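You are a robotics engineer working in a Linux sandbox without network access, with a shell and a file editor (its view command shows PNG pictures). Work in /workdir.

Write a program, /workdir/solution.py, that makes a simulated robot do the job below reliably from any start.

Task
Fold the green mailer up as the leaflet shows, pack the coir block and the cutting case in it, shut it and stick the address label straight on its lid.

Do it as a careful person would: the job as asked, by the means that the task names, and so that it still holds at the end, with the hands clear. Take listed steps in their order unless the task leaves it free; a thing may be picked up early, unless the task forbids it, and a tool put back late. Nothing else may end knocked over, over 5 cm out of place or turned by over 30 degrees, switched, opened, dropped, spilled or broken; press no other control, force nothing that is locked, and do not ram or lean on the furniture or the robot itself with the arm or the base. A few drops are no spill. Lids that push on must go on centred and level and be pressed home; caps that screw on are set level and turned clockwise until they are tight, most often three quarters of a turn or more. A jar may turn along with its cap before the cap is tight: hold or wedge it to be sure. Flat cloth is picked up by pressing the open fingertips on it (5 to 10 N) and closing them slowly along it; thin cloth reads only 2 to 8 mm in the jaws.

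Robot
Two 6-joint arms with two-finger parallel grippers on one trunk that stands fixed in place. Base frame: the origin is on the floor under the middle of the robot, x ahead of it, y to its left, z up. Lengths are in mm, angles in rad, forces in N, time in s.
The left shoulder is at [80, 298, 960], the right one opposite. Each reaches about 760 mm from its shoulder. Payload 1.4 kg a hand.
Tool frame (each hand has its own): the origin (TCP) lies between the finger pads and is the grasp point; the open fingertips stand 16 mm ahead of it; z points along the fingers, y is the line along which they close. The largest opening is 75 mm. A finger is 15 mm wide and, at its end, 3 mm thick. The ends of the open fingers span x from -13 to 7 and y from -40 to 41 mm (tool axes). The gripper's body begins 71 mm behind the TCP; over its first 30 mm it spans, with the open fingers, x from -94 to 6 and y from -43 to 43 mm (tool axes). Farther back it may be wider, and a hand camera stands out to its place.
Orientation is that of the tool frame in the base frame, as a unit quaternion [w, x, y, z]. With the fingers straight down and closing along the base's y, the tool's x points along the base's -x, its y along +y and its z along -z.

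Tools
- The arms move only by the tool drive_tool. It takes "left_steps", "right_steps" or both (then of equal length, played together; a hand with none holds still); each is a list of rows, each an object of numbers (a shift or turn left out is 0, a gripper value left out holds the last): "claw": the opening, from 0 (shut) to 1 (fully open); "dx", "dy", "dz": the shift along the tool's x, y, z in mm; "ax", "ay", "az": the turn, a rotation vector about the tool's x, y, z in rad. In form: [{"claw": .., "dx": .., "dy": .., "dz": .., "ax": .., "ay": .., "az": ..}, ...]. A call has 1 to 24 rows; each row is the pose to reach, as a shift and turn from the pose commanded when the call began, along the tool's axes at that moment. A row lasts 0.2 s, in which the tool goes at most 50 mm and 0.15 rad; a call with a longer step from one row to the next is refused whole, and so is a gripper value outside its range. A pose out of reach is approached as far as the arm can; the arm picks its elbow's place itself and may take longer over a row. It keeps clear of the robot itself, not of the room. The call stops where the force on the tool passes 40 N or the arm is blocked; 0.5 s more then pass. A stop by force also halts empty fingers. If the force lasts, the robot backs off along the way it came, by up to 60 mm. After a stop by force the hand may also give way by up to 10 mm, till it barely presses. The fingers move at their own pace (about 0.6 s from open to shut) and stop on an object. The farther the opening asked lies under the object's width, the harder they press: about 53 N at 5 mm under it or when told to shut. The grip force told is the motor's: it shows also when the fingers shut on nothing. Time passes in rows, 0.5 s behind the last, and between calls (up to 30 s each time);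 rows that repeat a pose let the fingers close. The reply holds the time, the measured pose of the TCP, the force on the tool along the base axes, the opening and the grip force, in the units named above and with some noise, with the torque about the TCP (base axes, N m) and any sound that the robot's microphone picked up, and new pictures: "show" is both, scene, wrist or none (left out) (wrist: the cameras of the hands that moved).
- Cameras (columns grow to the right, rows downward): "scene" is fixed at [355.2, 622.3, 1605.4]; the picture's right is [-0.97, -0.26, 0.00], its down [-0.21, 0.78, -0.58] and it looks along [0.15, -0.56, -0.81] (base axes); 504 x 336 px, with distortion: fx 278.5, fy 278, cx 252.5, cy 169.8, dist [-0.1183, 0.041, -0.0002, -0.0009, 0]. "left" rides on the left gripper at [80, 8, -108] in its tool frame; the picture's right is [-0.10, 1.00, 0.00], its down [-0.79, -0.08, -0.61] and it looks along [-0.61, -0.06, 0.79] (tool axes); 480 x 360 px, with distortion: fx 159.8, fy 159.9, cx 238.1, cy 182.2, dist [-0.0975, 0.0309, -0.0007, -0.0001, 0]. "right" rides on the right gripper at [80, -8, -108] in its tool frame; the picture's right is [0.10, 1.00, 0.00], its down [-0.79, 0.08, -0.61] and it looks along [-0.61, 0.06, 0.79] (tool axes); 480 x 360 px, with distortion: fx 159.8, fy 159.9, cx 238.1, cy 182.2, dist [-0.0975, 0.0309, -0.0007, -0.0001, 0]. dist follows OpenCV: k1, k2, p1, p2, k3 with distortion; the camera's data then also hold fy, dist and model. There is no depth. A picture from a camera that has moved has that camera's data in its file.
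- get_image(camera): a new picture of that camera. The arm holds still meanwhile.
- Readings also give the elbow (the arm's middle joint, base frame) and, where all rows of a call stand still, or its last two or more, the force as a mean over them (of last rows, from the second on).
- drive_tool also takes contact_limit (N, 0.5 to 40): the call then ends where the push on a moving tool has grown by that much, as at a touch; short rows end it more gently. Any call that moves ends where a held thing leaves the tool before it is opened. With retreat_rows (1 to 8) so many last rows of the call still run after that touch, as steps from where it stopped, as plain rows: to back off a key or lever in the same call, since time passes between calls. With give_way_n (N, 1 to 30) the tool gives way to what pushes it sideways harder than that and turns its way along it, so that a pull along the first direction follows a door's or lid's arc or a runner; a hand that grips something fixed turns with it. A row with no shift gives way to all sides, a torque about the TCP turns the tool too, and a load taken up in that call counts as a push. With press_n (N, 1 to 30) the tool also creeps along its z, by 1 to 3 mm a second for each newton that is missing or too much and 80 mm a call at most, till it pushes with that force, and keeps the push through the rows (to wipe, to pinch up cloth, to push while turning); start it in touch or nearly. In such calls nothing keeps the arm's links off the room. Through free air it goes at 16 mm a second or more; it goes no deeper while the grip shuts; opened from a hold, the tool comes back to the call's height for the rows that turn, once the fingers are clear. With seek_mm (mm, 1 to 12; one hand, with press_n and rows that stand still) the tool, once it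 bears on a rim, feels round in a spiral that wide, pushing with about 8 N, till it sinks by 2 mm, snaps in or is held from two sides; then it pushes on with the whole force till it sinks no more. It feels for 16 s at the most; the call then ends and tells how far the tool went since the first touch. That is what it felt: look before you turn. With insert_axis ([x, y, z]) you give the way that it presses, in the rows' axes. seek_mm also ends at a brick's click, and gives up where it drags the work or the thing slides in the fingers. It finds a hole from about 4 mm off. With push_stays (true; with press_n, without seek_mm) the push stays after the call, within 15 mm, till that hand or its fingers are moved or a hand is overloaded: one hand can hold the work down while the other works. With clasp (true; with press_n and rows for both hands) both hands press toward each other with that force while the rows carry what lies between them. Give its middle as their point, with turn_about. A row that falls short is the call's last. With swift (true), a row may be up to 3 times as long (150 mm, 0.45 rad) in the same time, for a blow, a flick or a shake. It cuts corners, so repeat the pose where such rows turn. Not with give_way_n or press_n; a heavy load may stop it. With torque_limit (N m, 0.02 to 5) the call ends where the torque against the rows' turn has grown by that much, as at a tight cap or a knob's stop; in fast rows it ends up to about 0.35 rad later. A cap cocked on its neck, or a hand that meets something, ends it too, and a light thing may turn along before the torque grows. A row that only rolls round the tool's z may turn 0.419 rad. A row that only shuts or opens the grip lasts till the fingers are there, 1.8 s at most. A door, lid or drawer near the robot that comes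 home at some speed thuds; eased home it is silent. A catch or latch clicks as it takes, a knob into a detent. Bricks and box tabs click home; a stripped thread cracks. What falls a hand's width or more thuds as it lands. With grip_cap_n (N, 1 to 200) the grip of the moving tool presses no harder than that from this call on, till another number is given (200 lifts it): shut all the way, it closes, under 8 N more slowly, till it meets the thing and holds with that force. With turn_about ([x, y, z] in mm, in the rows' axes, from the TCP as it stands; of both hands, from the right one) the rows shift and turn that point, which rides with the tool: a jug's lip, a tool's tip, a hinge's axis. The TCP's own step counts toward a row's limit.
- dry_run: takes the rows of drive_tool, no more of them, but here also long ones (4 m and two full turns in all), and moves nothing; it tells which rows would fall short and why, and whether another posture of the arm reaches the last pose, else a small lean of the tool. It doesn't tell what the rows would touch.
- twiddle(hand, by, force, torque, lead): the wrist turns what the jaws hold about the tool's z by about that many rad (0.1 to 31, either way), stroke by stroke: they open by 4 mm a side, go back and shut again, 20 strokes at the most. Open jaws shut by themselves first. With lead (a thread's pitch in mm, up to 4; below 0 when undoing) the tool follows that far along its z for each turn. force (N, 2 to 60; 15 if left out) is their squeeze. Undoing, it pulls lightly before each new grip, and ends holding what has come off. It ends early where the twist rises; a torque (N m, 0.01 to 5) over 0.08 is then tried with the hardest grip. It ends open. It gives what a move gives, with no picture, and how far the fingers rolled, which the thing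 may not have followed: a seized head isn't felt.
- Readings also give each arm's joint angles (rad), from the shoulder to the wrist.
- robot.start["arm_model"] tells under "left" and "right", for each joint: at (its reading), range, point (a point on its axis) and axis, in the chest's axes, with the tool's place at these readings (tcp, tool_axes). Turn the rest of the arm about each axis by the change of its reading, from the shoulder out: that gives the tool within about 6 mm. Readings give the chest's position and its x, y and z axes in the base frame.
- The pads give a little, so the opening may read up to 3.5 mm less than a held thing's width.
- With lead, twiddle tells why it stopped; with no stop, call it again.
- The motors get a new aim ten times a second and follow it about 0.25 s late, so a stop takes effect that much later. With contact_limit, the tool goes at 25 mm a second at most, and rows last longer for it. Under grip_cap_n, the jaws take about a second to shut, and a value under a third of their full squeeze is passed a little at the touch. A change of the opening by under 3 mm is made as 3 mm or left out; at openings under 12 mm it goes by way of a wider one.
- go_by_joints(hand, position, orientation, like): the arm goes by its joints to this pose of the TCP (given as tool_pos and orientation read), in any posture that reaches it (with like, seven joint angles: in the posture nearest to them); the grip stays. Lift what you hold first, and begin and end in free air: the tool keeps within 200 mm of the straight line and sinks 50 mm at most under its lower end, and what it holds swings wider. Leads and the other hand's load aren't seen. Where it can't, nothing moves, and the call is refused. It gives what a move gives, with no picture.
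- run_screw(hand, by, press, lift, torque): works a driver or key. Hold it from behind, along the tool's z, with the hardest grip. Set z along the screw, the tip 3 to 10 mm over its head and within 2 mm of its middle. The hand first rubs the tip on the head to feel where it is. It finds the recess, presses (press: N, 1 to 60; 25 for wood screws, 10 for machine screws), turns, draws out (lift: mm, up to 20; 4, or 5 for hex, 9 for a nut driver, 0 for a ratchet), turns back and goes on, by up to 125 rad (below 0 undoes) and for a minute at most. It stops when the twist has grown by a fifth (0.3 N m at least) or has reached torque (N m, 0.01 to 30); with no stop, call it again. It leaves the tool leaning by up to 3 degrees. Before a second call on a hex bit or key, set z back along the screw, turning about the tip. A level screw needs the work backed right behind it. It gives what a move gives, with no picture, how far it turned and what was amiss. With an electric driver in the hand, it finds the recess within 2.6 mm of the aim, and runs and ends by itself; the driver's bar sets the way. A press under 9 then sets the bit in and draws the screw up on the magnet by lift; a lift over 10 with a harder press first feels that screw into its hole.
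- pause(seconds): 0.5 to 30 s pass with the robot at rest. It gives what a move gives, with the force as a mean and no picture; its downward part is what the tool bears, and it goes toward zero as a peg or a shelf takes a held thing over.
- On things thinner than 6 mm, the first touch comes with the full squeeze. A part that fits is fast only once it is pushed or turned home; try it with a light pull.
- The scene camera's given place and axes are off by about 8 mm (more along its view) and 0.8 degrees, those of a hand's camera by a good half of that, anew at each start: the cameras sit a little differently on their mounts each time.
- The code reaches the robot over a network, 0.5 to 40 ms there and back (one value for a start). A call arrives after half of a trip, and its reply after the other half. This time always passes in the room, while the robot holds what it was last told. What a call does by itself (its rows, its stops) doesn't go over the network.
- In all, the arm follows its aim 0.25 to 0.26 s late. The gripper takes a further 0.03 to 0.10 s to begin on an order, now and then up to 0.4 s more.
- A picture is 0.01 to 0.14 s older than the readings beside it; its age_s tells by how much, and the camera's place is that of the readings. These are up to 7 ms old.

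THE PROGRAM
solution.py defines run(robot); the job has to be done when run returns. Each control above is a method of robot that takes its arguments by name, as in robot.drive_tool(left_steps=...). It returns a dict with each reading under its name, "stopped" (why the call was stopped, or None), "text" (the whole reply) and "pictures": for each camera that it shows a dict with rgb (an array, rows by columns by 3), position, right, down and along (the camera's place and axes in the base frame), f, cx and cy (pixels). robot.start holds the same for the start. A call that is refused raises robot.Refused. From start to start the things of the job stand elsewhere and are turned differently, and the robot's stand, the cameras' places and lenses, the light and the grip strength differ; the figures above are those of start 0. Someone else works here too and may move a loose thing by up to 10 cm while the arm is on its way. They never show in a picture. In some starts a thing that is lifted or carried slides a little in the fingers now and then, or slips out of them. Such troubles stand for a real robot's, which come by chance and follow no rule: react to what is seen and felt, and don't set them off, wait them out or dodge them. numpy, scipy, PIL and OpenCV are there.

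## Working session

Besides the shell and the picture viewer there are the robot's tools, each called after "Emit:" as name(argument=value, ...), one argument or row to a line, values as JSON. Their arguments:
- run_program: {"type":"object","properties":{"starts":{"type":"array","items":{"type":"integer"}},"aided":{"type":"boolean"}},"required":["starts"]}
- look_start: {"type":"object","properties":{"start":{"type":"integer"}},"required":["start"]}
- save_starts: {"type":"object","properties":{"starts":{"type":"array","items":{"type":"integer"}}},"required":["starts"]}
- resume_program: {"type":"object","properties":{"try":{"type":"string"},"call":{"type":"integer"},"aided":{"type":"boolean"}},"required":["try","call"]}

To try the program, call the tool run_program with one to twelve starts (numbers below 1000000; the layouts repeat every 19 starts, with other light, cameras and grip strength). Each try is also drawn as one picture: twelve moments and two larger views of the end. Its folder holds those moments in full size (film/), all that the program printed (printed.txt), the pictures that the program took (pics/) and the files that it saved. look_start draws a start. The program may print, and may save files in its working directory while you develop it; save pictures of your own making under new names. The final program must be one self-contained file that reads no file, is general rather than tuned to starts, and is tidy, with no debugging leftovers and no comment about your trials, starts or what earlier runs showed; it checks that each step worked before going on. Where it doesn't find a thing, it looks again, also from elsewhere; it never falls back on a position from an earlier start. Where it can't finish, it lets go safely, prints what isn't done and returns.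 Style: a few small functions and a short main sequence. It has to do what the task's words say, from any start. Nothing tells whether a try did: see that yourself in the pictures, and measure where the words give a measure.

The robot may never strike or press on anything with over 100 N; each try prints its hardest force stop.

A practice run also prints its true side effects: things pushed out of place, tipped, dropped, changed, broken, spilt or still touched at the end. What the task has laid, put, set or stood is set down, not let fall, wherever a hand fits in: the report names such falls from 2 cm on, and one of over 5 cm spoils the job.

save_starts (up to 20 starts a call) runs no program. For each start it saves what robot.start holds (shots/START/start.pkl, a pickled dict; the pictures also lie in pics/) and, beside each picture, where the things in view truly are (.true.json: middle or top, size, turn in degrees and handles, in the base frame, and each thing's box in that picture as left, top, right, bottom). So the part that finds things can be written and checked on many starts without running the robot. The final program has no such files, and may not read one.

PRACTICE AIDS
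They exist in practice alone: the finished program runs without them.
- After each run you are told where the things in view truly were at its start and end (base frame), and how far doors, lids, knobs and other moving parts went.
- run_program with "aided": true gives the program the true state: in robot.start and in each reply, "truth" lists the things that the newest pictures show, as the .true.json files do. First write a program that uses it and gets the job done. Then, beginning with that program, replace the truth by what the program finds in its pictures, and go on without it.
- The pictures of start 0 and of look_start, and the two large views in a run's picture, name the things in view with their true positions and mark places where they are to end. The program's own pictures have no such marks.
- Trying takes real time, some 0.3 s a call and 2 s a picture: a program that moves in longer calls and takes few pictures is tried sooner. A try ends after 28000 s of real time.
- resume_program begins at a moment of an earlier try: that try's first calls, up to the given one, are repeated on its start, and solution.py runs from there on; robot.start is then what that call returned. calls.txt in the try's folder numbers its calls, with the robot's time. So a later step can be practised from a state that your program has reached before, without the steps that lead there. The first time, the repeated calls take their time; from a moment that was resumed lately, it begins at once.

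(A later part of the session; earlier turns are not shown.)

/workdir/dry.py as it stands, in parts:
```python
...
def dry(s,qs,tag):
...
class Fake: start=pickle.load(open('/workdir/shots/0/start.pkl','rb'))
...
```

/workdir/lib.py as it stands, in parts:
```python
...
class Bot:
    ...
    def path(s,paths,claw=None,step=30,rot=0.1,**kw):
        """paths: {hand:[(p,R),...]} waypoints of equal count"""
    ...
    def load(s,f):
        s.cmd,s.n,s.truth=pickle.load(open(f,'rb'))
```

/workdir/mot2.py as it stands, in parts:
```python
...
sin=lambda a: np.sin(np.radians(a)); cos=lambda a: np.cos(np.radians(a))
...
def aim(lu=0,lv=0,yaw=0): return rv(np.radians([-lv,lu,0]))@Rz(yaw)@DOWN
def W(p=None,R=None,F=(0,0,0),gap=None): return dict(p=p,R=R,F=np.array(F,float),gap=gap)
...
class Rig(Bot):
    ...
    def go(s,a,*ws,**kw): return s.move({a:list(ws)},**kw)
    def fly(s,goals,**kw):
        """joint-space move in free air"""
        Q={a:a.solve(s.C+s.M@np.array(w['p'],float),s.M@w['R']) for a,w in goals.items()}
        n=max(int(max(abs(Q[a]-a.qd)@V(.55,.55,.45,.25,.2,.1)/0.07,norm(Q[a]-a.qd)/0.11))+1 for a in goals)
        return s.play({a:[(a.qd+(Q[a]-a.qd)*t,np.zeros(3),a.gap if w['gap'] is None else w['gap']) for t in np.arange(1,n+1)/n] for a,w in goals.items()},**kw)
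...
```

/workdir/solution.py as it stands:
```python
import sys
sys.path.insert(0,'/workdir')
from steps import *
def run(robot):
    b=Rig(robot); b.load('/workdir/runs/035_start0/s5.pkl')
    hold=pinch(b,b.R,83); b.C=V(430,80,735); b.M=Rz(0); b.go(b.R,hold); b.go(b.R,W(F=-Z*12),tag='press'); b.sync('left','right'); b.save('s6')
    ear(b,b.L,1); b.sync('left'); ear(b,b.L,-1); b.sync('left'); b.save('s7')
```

View /workdir/tmp/c.png

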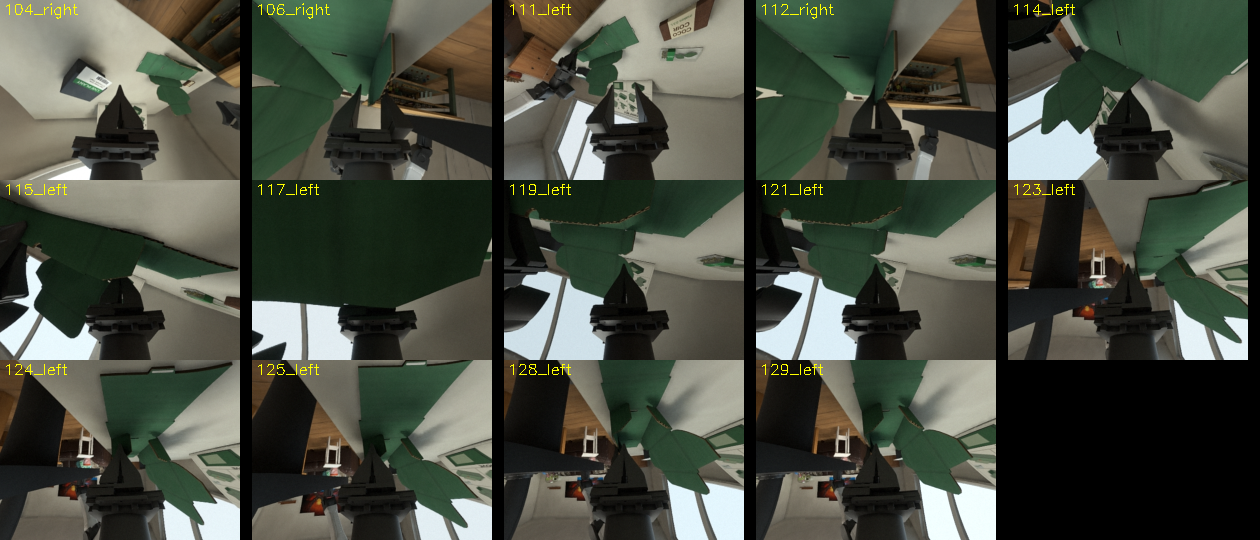

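```bash
cd /workdir
cat > tmp/e1.py <<'E'
import sys; sys.path.insert(0,'/workdir')
import dry
from steps import *
Rig.dry=staticmethod(dry.dry)
for back_ in (77,85):
    b=Rig(dry.Fake()); b.load('/workdir/runs/036_start0/s6.pkl'); b.ang=dict(front=90,back=back_,Lfear=-8); b.skip=('Lbear','back'); a=b.L; s=1; g=1; H=V(51.5,92.4,28)
    def w(t,F=0,r=34,up=0,off=5):
        e=Y*s*cos(t)-X*g*sin(t); n=-X*g*cos(t)-Y*s*sin(t)
        R=aim(np.interp(t,(0,90,170),(-12,-42,-52)),s*np.interp(t,(0,90,170),(52,30,8)))
        return W(H+e*r-n*off+Z*up,R,F=n*F,gap=0)
    b.fly({a:w(-25)})
    for t in (0,25,50,70,90,110,130,150,172): b.go(a,w(t),tag=str(t),step=5)
E
python3 tmp/e1.py
```

```text
         gap  125 | l [ 70 121  28] low 39 mar 32(j4) near 15 plate/Lwing
0        gap  119 | l [ 57 126  28] low 39 mar 32(j4)
25       gap  125 | l [ 42 125  28] low 41 mar 34(j4)
50       gap  117 | l [ 29 118  28] low 46 mar 40(j4)
70       gap  105 | l [ 21 109  28] low 37 mar 40(j2)
90       gap   94 | l [18 97 28] low 26 mar 33(j2)
110      gap   78 | l [18 85 28] low 24 mar 31(j2)
130      gap   63 | l [22 74 28] low 22 mar 31(j2)
150      gap   50 | l [30 65 28] low 19 mar 32(j2)
172      gap   41 | l [42 59 28] low 15 mar 34(j2)
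         gap  125 | l [ 70 121  28] low 39 mar 32(j4) near 15 plate/Lwing
0        gap  119 | l [ 57 126  28] low 39 mar 32(j4)
25       gap  125 | l [ 42 125  28] low 41 mar 34(j4)
50       gap  117 | l [ 29 118  28] low 46 mar 40(j4) near 10 plate/Lwing
70       gap  105 | l [ 21 109  28] low 37 mar 40(j2) near 11 fin-/Lwing
90       gap   94 | l [18 97 28] low 26 mar 33(j2)
110      gap   78 | l [18 85 28] low 24 mar 31(j2)
130      gap   63 | l [22 74 28] low 22 mar 31(j2)
150      gap   50 | l [30 65 28] low 19 mar 32(j2)
172      gap   41 | l [42 59 28] low 15 mar 34(j2) near 15 plate/Lwing
```

View /workdir/runs/036_start0/film.png

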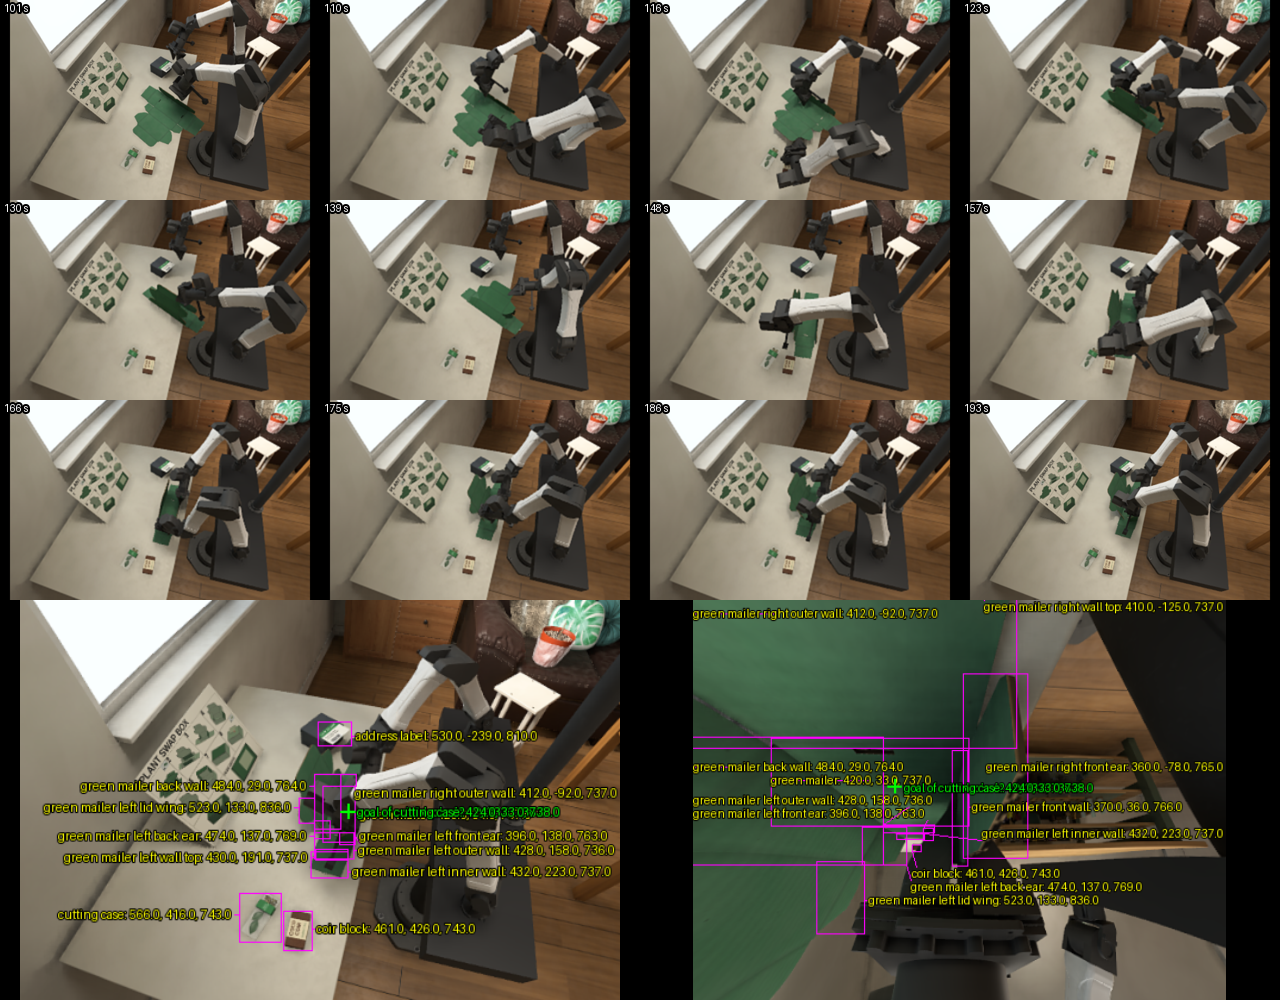

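```bash
cd /workdir && wc -l *.py
```

```text
   32 box.py
   46 dry.py
   33 kin2.py
   99 lib.py
  141 mot.py
  143 mot2.py
   19 scan.py
   19 sheet.py
    7 solution.py
   94 steps.py
   73 vis.py
  706 total
```

```bash
cd /workdir && cat lib.py mot2.py steps.py solution.py
```

```text
import numpy as np, pickle, sys, os, json
from scipy.spatial.transform import Rotation as Rot
np.set_printoptions(precision=1,suppress=True,linewidth=200)
def Rq(q): return Rot.from_quat([q[1],q[2],q[3],q[0]]).as_matrix()
def qR(R):
    q=Rot.from_matrix(R).as_quat(); return [float(q[3]),float(q[0]),float(q[1]),float(q[2])]
def rv(v): return Rot.from_rotvec(v).as_matrix()
def lg(R): return Rot.from_matrix(R).as_rotvec()
def Rx(a): return rv([np.radians(a),0,0])
def Ry(a): return rv([0,np.radians(a),0])
def Rz(a): return rv([0,0,np.radians(a)])
def V(*a): return np.array(a,float)
DOWN=np.diag([-1.,1,-1])
class Kin:
    def __init__(s,m,chest=(0,0,960)):
        k=[0,1,3,4,5,6]
        s.at=np.array(m['at'])[k]; s.rng=np.array(m['range'])[k]; s.pt=np.array(m['point'])[k]+chest
        s.ax=np.array(m['axis'])[k]; s.ax/=np.linalg.norm(s.ax,axis=1)[:,None]
        s.tcp=np.array(m['tcp'])+chest; s.R=Rot.from_matrix(np.array(m['tool_axes']).T).as_matrix()
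    def fk(s,q):
        R=np.eye(3); t=np.zeros(3); P=[];A=[]
        for i in range(6):
            P.append(R@s.pt[i]+t); A.append(R@s.ax[i])
            a=s.ax[i]; th=q[i]-s.at[i]; K=np.array([[0,-a[2],a[1]],[a[2],0,-a[0]],[-a[1],a[0],0]])
            r=np.eye(3)+np.sin(th)*K+(1-np.cos(th))*K@K
            t=t+R@(s.pt[i]-r@s.pt[i]); R=R@r
        return R@s.tcp+t,R@s.R,np.array(P),np.array(A)
    def ik(s,p,R,q=None):
        q=np.array(q if q is not None else [s.at[0],0.8,1.2,1.0,1.57,0.])
        for it in range(60):
            p0,R0,P,A=s.fk(q); e=np.r_[p-p0,200*lg(R@R0.T)]
            if np.linalg.norm(e)<0.1: break
            J=np.vstack([np.cross(A,p0-P).T,200*A.T])
            dq=np.linalg.solve(J.T@J+100*np.eye(6),J.T@e); dq*=min(1,0.4/abs(dq).max())
            q=np.clip(q+dq,s.rng[:,0],s.rng[:,1])
        return q,np.linalg.norm(e)
class Bot:
    def __init__(s,robot):
        s.r=robot; s.last=robot.start; s.n=0; s.log=open('log.txt','w'); s.truth={}
        s.cmd={h:s.meas(h) for h in('left','right')}
        s.take(robot.start)
    def p(s,*a): print(*a,file=s.log,flush=True)
    def meas(s,h): return np.array(s.last[h+'_tool_pos']),Rq(s.last[h+'_orientation'])
    def take(s,r):
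        if 'left_tool_pos' in r: s.last=r
        for t in r.get('truth',[]): s.truth[t['name'].replace('green mailer ','')]=t
    def call(s,name,**kw):
        r=getattr(s.r,name)(**kw); s.n+=1; s.take(r)
        extra=[l for l in r['text'].split('\n') if not l.startswith(('left_','right_','chest','time_s','pictures','truth')) and 'joints allow' not in l]
        s.extra=extra
        return r
    def angles(s,r=None):
        r=r or s.last
        return {t['name'].replace('green mailer ','').replace('right ','R').replace('left ','L'):t['now'] for t in r.get('truth',[]) if 'now' in t and abs(t['now'])>2.5}
    def path(s,paths,claw=None,step=30,rot=0.1,**kw):
        """paths: {hand:[(p,R),...]} waypoints of equal count"""
        rows={h:[] for h in paths}; cur=dict(s.cmd)
        for i in range(len(next(iter(paths.values())))):
            n=1
            for h in paths:
                p,R=paths[h][i]; n=max(n,int(np.ceil(max(np.linalg.norm(p-cur[h][0])/step,np.linalg.norm(lg(cur[h][1].T@R))/rot))))
            for h in paths:
                p,R=paths[h][i]; p0,R0=cur[h]; w=lg(R0.T@R)
                rows[h]+=[(p0+(p-p0)*(k+1)/n,R0@rv(w*(k+1)/n)) for k in range(n)]; cur[h]=(np.array(p,float),R)
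        N=len(next(iter(rows.values())))
        for a in range(0,N,24):
            k=dict(kw)
            if a+24<N: k.pop('show',None)
            for h in paths:
                p0,R0=s.cmd[h]
                k[h+'_steps']=[dict(zip(('dx','dy','dz','ax','ay','az'),map(float,np.r_[R0.T@(p-p0),lg(R0.T@R)]))) for p,R in rows[h][a:a+24]]
                c=claw.get(h) if isinstance(claw,dict) else claw
                if c is not None: k[h+'_steps'][0]['claw']=c
            r=s.call('drive_tool',**k)
            for h in paths:
                if r['stopped']:
                    pts=[s.cmd[h]]+rows[h][a:a+24]; m=s.meas(h)[0]; best=None
                    for (p0,R0),(p1,R1) in zip(pts,pts[1:]):
                        d=p1-p0; f=np.clip((m-p0)@d/max(d@d,1e-6),0,1); c=p0+f*d
                        if best is None or np.linalg.norm(c-m)<best[0]: best=(np.linalg.norm(c-m),c,R0@rv(f*lg(R0.T@R1)))
                    s.cmd[h]=best[1:]
                else: s.cmd[h]=rows[h][a:a+24][-1]
                s.p(s.n,h[0],'cmd',s.cmd[h][0],'d',s.meas(h)[0]-s.cmd[h][0],'r',np.degrees(lg(s.meas(h)[1]@s.cmd[h][1].T)),'F',np.array(r[h+'_contact_force']),'w',r[h+'_width'],s.angles(r) if 'show' in k else '',*[e[:150] for e in s.extra])
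            if r['stopped']: break
        return r
    def go(s,h,p,R=None,**kw): return s.path({h:[(np.array(p,float),s.cmd[h][1] if R is None else R)]},**kw)
    def by(s,h,d,**kw): return s.go(h,s.cmd[h][0]+d,**kw)
    def settle(s,h,p,R=None,tol=1.0,n=4,mask=(1,1,1),**kw):
        for i in range(n):
            e=(p-s.meas(h)[0])*mask
            if np.linalg.norm(e)<tol: break
            Rn=s.cmd[h][1] if R is None else R@s.meas(h)[1].T@s.cmd[h][1]
            s.go(h,s.cmd[h][0]+e,Rn,**kw)
    def pic(s,c):
        r=s.call('get_image',camera=c); s.p(s.n,'pic',c,s.angles(r)); return r['pictures'][c]
    def save(s,name='state'):
        pickle.dump((s.cmd,s.n,s.truth),open(name+'.pkl','wb')); s.p('SAVED',name,s.n)
    def load(s,f):
        s.cmd,s.n,s.truth=pickle.load(open(f,'rb'))
from kin2 import *
LAG=V(4,14,10,11,8,9)/1000
KP=V(80,80,80,10,10,10)*1000
TIP=V(0,0,16); X,Y,Z=np.eye(3)
sin=lambda a: np.sin(np.radians(a)); cos=lambda a: np.cos(np.radians(a))
norm=np.linalg.norm
def unit(v): return np.array(v,float)/norm(v)
def tool(z,x):
    z=unit(z); x=unit(np.array(x,float)-z*(np.array(x,float)@z)); return np.array([x,np.cross(z,x),z]).T
def aim(lu=0,lv=0,yaw=0): return rv(np.radians([-lv,lu,0]))@Rz(yaw)@DOWN
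def W(p=None,R=None,F=(0,0,0),gap=None): return dict(p=p,R=R,F=np.array(F,float),gap=gap)
class Arm:
    def __init__(s,h,st):
        s.h=h; s.s=1 if h=='left' else -1; s.off=np.zeros(6); s.B=np.eye(3); s.t=np.zeros(3); s.read(st)
        s.qc=s.q.copy(); s.qd=s.q.copy(); s.dir=np.zeros(6); s.push=np.zeros(3); s.gap=75.
    def read(s,r):
        s.q=ik(s.s,np.array(r[s.h+'_tool_pos']),Rq(r[s.h+'_orientation'])); s.width=r[s.h+'_width']; s.F=np.array(r[s.h+'_contact_force'])
    def tip(s,q=None):
        p,R=fk(s.s,(s.q if q is None else q)+s.off)[:2]; return s.B@(p+R@TIP)+s.t,s.B@R
    @property
    def goal(s): return s.tip(s.qd)
    def joints(s,p,R): return ik(s.s,(p-R@TIP-s.t)@s.B,s.B.T@R)-s.off
    def solve(s,p,R):
        q=s.joints(p,R)
        if margin(q).min()<0 and not Rig.dry: raise RuntimeError(f'{s.h} cannot reach {p} {q*57.3}')
        return q
    def jac(s,q):
        p,R,P,A=fk(s.s,q); return np.cross(A,p+R@TIP-P)
    def felt(s): return np.linalg.lstsq(s.jac(s.q)/KP[:,None],s.qc-LAG*s.dir-s.q,rcond=None)[0]
class Rig(Bot):
    M=np.eye(3); C=np.zeros(3); dry=None; holder=None
    def __init__(s,robot):
        super().__init__(robot); s.A={h:Arm(h,robot.start) for h in('left','right')}; s.L,s.R=s.A['left'],s.A['right']
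    def take(s,r):
        super().take(r)
        if hasattr(s,'A') and 'left_tool_pos' in r:
            for a in s.A.values(): a.read(r)
    def play(s,qs,tag='',**kw):
        """qs: {arm:[(q,F,gap)...]}"""
        rows={}
        for a,Q in qs.items():
            rows[a]=[]
            for q,F,gap in Q:
                a.dir=np.clip(a.dir+(q-a.qd)/0.002,-1,1); a.qd=q; a.push=F; a.gap=gap
                rows[a].append((np.clip(q+LAG*a.dir+a.jac(q)@F/KP,LO+.01,HI-.01),gap))
        if s.dry: return s.dry(s,qs,tag)
        fine={a:[] for a in qs}; prev={a:a.qc for a in qs}
        for i in range(len(next(iter(qs.values())))):
            n=1
            for a in qs:
                (p0,R0),(p1,R1)=fk(a.s,prev[a])[:2],fk(a.s,rows[a][i][0])[:2]
                n=max(n,int(max(norm(p1-p0)/46,norm(lg(R0.T@R1))/0.14))+1)
            for a in qs:
                q,c=rows[a][i]; fine[a]+=[(prev[a]+(q-prev[a])*(j+1)/n,c) for j in range(n)]; prev[a]=q
        rows=fine; N=len(next(iter(rows.values())))
        for i0 in range(0,N,24):
            k=dict(kw)
            if i0+24<N: k.pop('show',None)
            for a in qs:
                p0,R0=fk(a.s,a.qc)[:2]; k[a.h+'_steps']=[]
                for qc,gap in rows[a][i0:i0+24]:
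                    p,R=fk(a.s,qc)[:2]; a.qc=qc
                    k[a.h+'_steps'].append(dict(zip(('dx','dy','dz','ax','ay','az','claw'),map(float,np.r_[R0.T@(p-p0),lg(R0.T@R),gap/75]))))
            r=s.call('drive_tool',**k)
            if r['stopped'] or i0+24>=N:
                for a in qs:
                    p,R=a.tip(); g=a.goal
                    if tag or r['stopped'] or s.extra: s.p(s.n,tag,a.h[0],s.loc(g[0]).round().astype(int),'d',(s.M.T@(p-g[0])).round().astype(int),'f',s.M.T@a.felt(),'w',round(a.width),*[e[:150] for e in s.extra])
                if 'show' in k: s.p('   ',s.state())
            if r['stopped']: raise RuntimeError(r['stopped'])
            if 'out of reach' in r['text']: raise RuntimeError('reach')
        return r
    def state(s,r=None):
        r=r or s.last; t=[t for t in r.get('truth',[]) if t['name']=='green mailer']
        return ' '.join(f'{k.replace(" wall","")}:{v:.0f}' for k,v in s.angles(r).items())+(f' | box {np.array(t[0]["centre"]).astype(int)} {t[0]["yaw"]+90} tilt {t[0]["tilt"]}' if t else '')
    def pic(s,c):
        if s.dry: return
        r=s.call('get_image',camera=c); s.p(s.n,'pic',c,s.state(r)); return r['pictures'][c]
    def pause(s,t):
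        if not s.dry: s.call('pause',seconds=t)
    def loc(s,p): return s.M.T@(p-s.C)
    def P(s,*a): return s.C+s.M@V(*a)
    def move(s,paths,step=25,rot=0.09,**kw):
        """waypoints W(...) in the box frame"""
        qs={a:[] for a in paths}; cur={a:(*a.goal,a.push,a.gap) for a in paths}
        for i in range(max(map(len,paths.values()))):
            n=1; nxt={}
            for a in paths:
                w=paths[a][min(i,len(paths[a])-1)]; p0,R0,F0,c0=cur[a]
                p=p0 if w['p'] is None else s.C+s.M@np.array(w['p'],float); R=R0 if w['R'] is None else s.M@w['R']; F=s.M@w['F']
                nxt[a]=(p,R,F,c0 if w['gap'] is None else w['gap'])
                n=max(n,int(np.ceil(max(norm(p-p0)/step,norm(lg(R0.T@R))/rot,norm(F-F0)/3,abs(nxt[a][3]-c0)/20)-0.02)))
            for a,(p,R,F,c) in nxt.items():
                p0,R0,F0,c0=cur[a]; w=lg(R0.T@R)
                for t in np.arange(1,n+1)/n: qs[a].append((a.solve(p0+(p-p0)*t,R0@rv(w*t)),F0+(F-F0)*t,c0+(c-c0)*t))
            cur=nxt
        return s.play(qs,**kw)
    def go(s,a,*ws,**kw): return s.move({a:list(ws)},**kw)
    def fly(s,goals,**kw):
        """joint-space move in free air"""
        Q={a:a.solve(s.C+s.M@np.array(w['p'],float),s.M@w['R']) for a,w in goals.items()}
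        n=max(int(max(abs(Q[a]-a.qd)@V(.55,.55,.45,.25,.2,.1)/0.07,norm(Q[a]-a.qd)/0.11))+1 for a in goals)
        return s.play({a:[(a.qd+(Q[a]-a.qd)*t,np.zeros(3),a.gap if w['gap'] is None else w['gap']) for t in np.arange(1,n+1)/n] for a,w in goals.items()},**kw)
    def here(s,a): return s.loc(a.goal[0])
    def back(s,a,d,**kw):
        """draw back along the tool"""
        return s.go(a,W(),W(s.here(a)-d*(s.M.T@a.goal[1])[:,2]),**kw)
    def hold(s,a,p,R,side=(0,0),F=14,**kw):
        s.go(a,W(V(*p,30),R,gap=0),W((*p,3))); s.go(a,W(F=(0,0,-F)),W(F=(*side,-F)),**kw)
    def unhold(s,a,d=70,**kw):
        s.go(a,W(F=a.push*Z),W(),W(s.here(a)+(0,0,d)),**kw)
    def reach(s,a,n,tol=0.8,tries=4,most=3,**kw):
        """raise or lower the push along n (box frame) until the tip is at its goal along n"""
        nb=s.M@n
        for i in range(tries):
            e=(a.goal[0]-a.tip()[0])@nb
            if s.dry or abs(e)<tol: break
            j=a.jac(a.qd)@nb
            s.go(a,W(F=s.M.T@a.push+n*np.clip(e/(j@(j/KP)),-most,most)),**kw)
    def save(s,name='state'):
        if s.dry: return
        pickle.dump(({h:a.__dict__ for h,a in s.A.items()},s.n,s.truth,s.M,s.C,s.holder and s.holder.h,getattr(s,'press',None)),open(name+'.pkl','wb')); s.p('SAVED',name,s.n)
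    def load(s,f):
        A,s.n,s.truth,s.M,s.C,h,s.press=pickle.load(open(f,'rb')); s.holder=s.A.get(h)
        for h in A: s.A[h].__dict__.update(A[h])
    def sync(s,*cams,dry=None):
        """box pose from truth"""
        if s.dry:
            if dry: s.C=V(*dry[:2],735); s.M=Rz(dry[2])
            return
        s.truth={}
        for c in cams or('scene',): s.pic(c)
        T=s.truth
        yaw=[np.arctan2(*(np.array(T[k]['axis'])[[1,0]]*g))+o for k,g,o in (('left outer wall',1,0),('right outer wall',-1,0),('front wall',1,-np.pi/2),('back wall',-1,-np.pi/2)) if k in T]
        loc={'left outer wall':(0,95.7),'right outer wall':(0,-95.7),'front wall':(-51.5,0),'back wall':(51.5,0)}
        M=rv([0,0,np.angle(np.exp(1j*np.array(yaw)).sum())])
        c=[np.array(T[k]['pivot'])-M@V(*loc[k],0) for k in loc if k in T]+([np.array(T['green mailer']['centre'])] if 'green mailer' in T else [])
        s.M=M; s.C=np.r_[np.mean(c,0)[:2],735]; s.p('sync',s.C,np.degrees(lg(M)[2]).round(1))
def start0(b):
    b.L.off=V(-16.1,2.2,-2.5,26.6,-42.9,73.8)/1000; b.R.off=V(-4.1,11.3,-6.8,32,21.9,40.5)/1000
    for a,x in ((b.L,V(5.4,-2.5,-1.3,3.9,2.8,0.2)),(b.R,V(2.3,1.3,-0.3,-4,0,4.2))):
        a.B=rv(x[3:]/1000); a.t=V(463,121,735)+x[:3]-a.B@V(463,121,735)
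    b.M=Rz(7.6); b.C=V(463,121,735)
from mot2 import *
def easy(a,p):
    """the hand's most comfortable way to point at p"""
    d=p-base(a.s); r=np.hypot(d[0],d[1]); return Rz(np.degrees(np.arctan2(d[1],d[0])))@aim(-np.clip((r-330)*.15,0,60))
def slide(b,C,yaw,tips,N=8):
    """two fingertips press on the flat blank and carry it"""
    d=(yaw-np.degrees(lg(b.M)[2])+180)%360-180; C=V(*C,735); C0=b.C; M0=b.M; b.M=np.eye(3); paths={}
    for a,tip in zip((b.L,b.R),tips):
        P=[(C-C0)*t+Rz(d*t)@M0@V(*tip,3) for t in np.linspace(0,1,7)]; R=easy(a,C0+P[3])
        F=[unit(q-p)*0.33*N-Z*N for p,q in zip(P,P[1:])]
        paths[a]=[W(P[0]+60*Z,R,gap=0),W(P[0]),W(F=-Z*N),W(F=F[0])]+[W(p,F=f) for p,f in zip(P[1:],F)]+[W(F=-Z*N),W(),W(P[-1]+80*Z)]
    b.fly({a:p[0] for a,p in paths.items()})
    b.move({a:p[1:3] for a,p in paths.items()},tag='press')
    b.move({a:p[3:-3] for a,p in paths.items()},step=12,tag='turn')
    b.move({a:p[-3:] for a,p in paths.items()})
    b.C=C; b.M=Rz(d)@M0
def swing(H,out,t):
    """point on a hinge, flat direction of the panel, angle -> along the panel, normal towards its inner face"""
    out=V(*out); return out*cos(t)+Z*sin(t),Z*cos(t)-out*sin(t)
def peg(H,out,length,t,slope,M,depth=14):
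    """waypoint of a shut fingertip under a panel at angle t"""
    e,n=swing(H,out,t); r=length-depth
    return W(V(*H,1.5)+e*r-n*(4+depth*np.tan(np.radians(max(slope-t,0)))),F=n*M/r*1000)
def back(b,t0):
    L,R=b.L,b.R
    def grip(t,F=0,out=0,gap=None):
        e,n=swing(0,X,t); d=cos(55)*e+sin(55)*Y; return W(V(51.5,50,1.5)+e*180+d*out,tool(-d,Y),F=F*n,gap=gap)
    H=aim(-14,10,-90)
    b.fly({L:grip(60,out=90,gap=40)});  b.fly({R:W((0,-50,90),H,gap=0)}); b.hold(R,(8,-50),H,(1,0),tag='hold'); b.sync('left')
    w=grip(t0+10,out=70,gap=40); b.fly({L:w})
    b.go(L,grip(t0,out=65),grip(t0),tag='grasp',show='wrist'); b.go(L,W(gap=0),W(),W(),tag='shut')
    b.go(L,*[grip(t,1.6) for t in np.arange(t0+10,96,10)],grip(96,1.6),tag='b96',show='both')
    b.unhold(R,20); b.go(R,W((-10,-60,80)),W((-90,-110,110),aim(-25,10,-80))); b.fly({R:W((-250,-130,170),aim(-20,0,-45))})
    def down(t,N): w=grip(t); w['F']=-Z*N; return w
    b.go(L,*[down(t,3+(t>130)*2) for t in (96,105,115,125,135,146)],tag='b148',show='both'); b.pause(5)
    b.go(L,*[down(t,1) for t in (135,120,105,89)],tag='b89')
    for f in (.33,.67,1): b.C=V(430,50+100*f,735); b.M=Rz(65-60*f); b.go(L,grip(89),tag='carry')
    b.go(L,W(gap=40),W(),grip(89,out=50),tag='off',show='both'); b.fly({L:W((0,200,200),aim(-20,35,-30))})
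def wall(t,v,r=30,floor=0,skew=0,F=0,gap=None):
    """jaws round the front wall, which stands at t to the table"""
    e,n=swing(0,-X,t); return W(V(51.5,v,1.5)+103*swing(0,-X,floor)[0]+e*r,tool(-e*cos(skew)-Y*sin(skew),Y),F=-Z*F,gap=gap)
def rock(b,E,v=-60):
    L,R=b.L,b.R; P=aim(-62,0,-90); H=b.M.T@aim(15,15,-60); at=(0,(b.C[0]-E+42)/b.M[1,0]); up=swing(0,-X,28)[1]*37.5
    b.fly({R:W(V(-135,v,60)+up,P,gap=75),L:W((*at,60),H,gap=0)})
    b.go(L,W((*at,8))); b.go(L,W((*at,-14),F=-Z),step=4,tag='rock',show='wrist')
    b.go(R,W(V(-135,v,20)+up),W(V(-85,v,10)+up),step=12,tag='under',show='wrist')
    b.move({L:[W((*at,0)),W((*at,60))],R:[W(),W(gap=0)]},step=10,tag='release',show='wrist')
    b.go(R,wall(24,v,floor=8),tag='level',show='wrist')
def floor(b,v,r):
    L,R=b.L,b.R; H=aim(5,28,-90)
    b.go(L,W((72,v+40,70),H)); b.hold(L,(72,v+40),H,(-1,0),tag='hold')
    b.go(R,*[wall(t+10,v,r,floor=t) for t in (15,30,45)],step=12,tag='floor',show='wrist'); b.pause(4)
    b.go(R,wall(35,v,r,floor=25),step=12); b.unhold(L,30); b.go(L,W((50,140,150)))
    b.go(R,wall(35,v,r,floor=10),wall(35,v,r,F=2),*[wall(t,v,r,F=3.5) for t in (50,65,82)],tag='wall95',show='wrist')
    b.go(R,wall(65,v,r),wall(45,v,r),W(gap=40),wall(45,v,r+70),tag='off',show='wrist')
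    b.fly({R:W((-200,-200,170),aim(-30,0,0))})
def front(b,t0,f0):
    L=b.L; w=lambda t,r=32,**k: wall(t,30+(r-32)*.36,r,skew=20,**k); t0+=f0
    b.fly({L:w(80,110,floor=f0,gap=40)}); b.go(L,w(t0+10,75,floor=f0),w(t0,floor=f0),tag='grasp',show='wrist'); b.go(L,W(gap=0),W(),tag='shut')
    b.go(L,w(t0),*[w(t,F=3.5+(t>125)*3.5) for t in np.linspace(t0+10,152,7)],tag='f154',show='wrist'); b.pause(5)
    b.go(L,*[w(t,F=1) for t in (135,115,91)]); b.C=V(430,50,735); b.M=Rz(65); b.go(L,w(91),W(gap=50),w(100,110,floor=f0),tag='off',show='wrist')
def pinch(b,a,t0):
    """jaws round the upright front wall"""
    def w(t,out=0,**k):
        e,n=swing(0,-X,t); d=e*cos(40)+Y*a.s*sin(40); return W(V(-51.5,45*a.s,1.5)+e*30+d*out,tool(-d,Y*a.s),**k)
    b.fly({a:w(t0,110,gap=36)}); b.go(a,w(t0),tag='pinch',show='wrist'); b.go(a,W(gap=0),W(),w(90),tag='shut')
    return w(90)
def ear(b,a,g,top=172):
    """g: -1 front, +1 back"""
    s=a.s; H=V(51.5*g,92.4*s,28)
    def w(t,F=0,r=34,up=0,off=5):
        e=Y*s*cos(t)-X*g*sin(t); n=-X*g*cos(t)-Y*s*sin(t)
        R=aim(0,40*s,-90*s) if g<0 else aim(np.interp(t,(0,90,170),(-12,-42,-52)),s*np.interp(t,(0,90,170),(52,30,8)))
        return W(H+e*r-n*off+Z*up,R,F=n*F,gap=0)
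    b.fly({a:w(-15,r=85,up=50)}); b.go(a,w(-25,r=55,up=10),w(-25,off=8),tag='ear',show='wrist')
    b.go(a,*[w(t,2.5) for t in (0,25,50,70,90)],step=10,tag='e90',show='wrist')
    b.go(a,*[w(t,2.5) for t in (110,130,150)],w(top,4),step=10,tag='etop',show='wrist'); b.pause(4)
    b.go(a,w(150,1),w(125),w(125,up=60),step=12,tag='eoff',show='wrist')
def side(b,a,h,hold):
    s=a.s; out=Y*s; R=lambda lean: Rx(-lean*s)@aim(-30)
    arc=lambda t,M: {**peg((-5,95.7*s),out,123.3,t,47,M,depth=17),'R':R(np.interp(t,(0,90),(48,25)))}
    b.fly({a:W((-5,250*s,60),R(48),gap=0)})
    b.go(h,W(F=-Z),W(hold['p']+Z*32),tag='lift',show='wrist')
    b.go(a,W((-5,245*s,12)),W((-5,200*s,10)),step=12,tag='under',show='wrist')
    b.go(h,hold,W(F=-Z*12),step=10,tag='press')
    b.go(a,*[arc(t,.17) for t in (12,25,40,55,70,88)],step=12,tag='s90',show='wrist')
    def fork(f,gap=None,F=3.5):
        e,n=swing(0,out,f); B=V(-5,94*s,62)+e*43-n*3; gap=99-B[1]*s if gap is None else gap
        return W(B+out*gap/2,R(np.interp(f,(90,150),(25,0))),F=(n if f<180 else -Z*cos(f-180))*F,gap=gap)
    b.go(a,*[fork(f,0) for f in (100,115,130,150)],step=8,tag='s150',show='wrist')
    b.go(a,fork(155,25),fork(160,52),fork(180,54),fork(195,50),step=8,tag='s195',show='wrist')
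    b.go(a,*[fork(f) for f in (210,225,240)],step=8,tag='s240',show='wrist')
    b.go(a,fork(255),W((-5,92.3*s,22),gap=0),W(),W(),step=8,tag='s270',show='wrist'); b.pause(2)
    b.go(a,W(gap=36),W()); b.back(a,90,tag='off',show='both')
import sys
sys.path.insert(0,'/workdir')
from steps import *
def run(robot):
    b=Rig(robot); b.load('/workdir/runs/035_start0/s5.pkl')
    hold=pinch(b,b.R,83); b.C=V(430,80,735); b.M=Rz(0); b.go(b.R,hold); b.go(b.R,W(F=-Z*12),tag='press'); b.sync('left','right'); b.save('s6')
    ear(b,b.L,1); b.sync('left'); ear(b,b.L,-1); b.sync('left'); b.save('s7')
```

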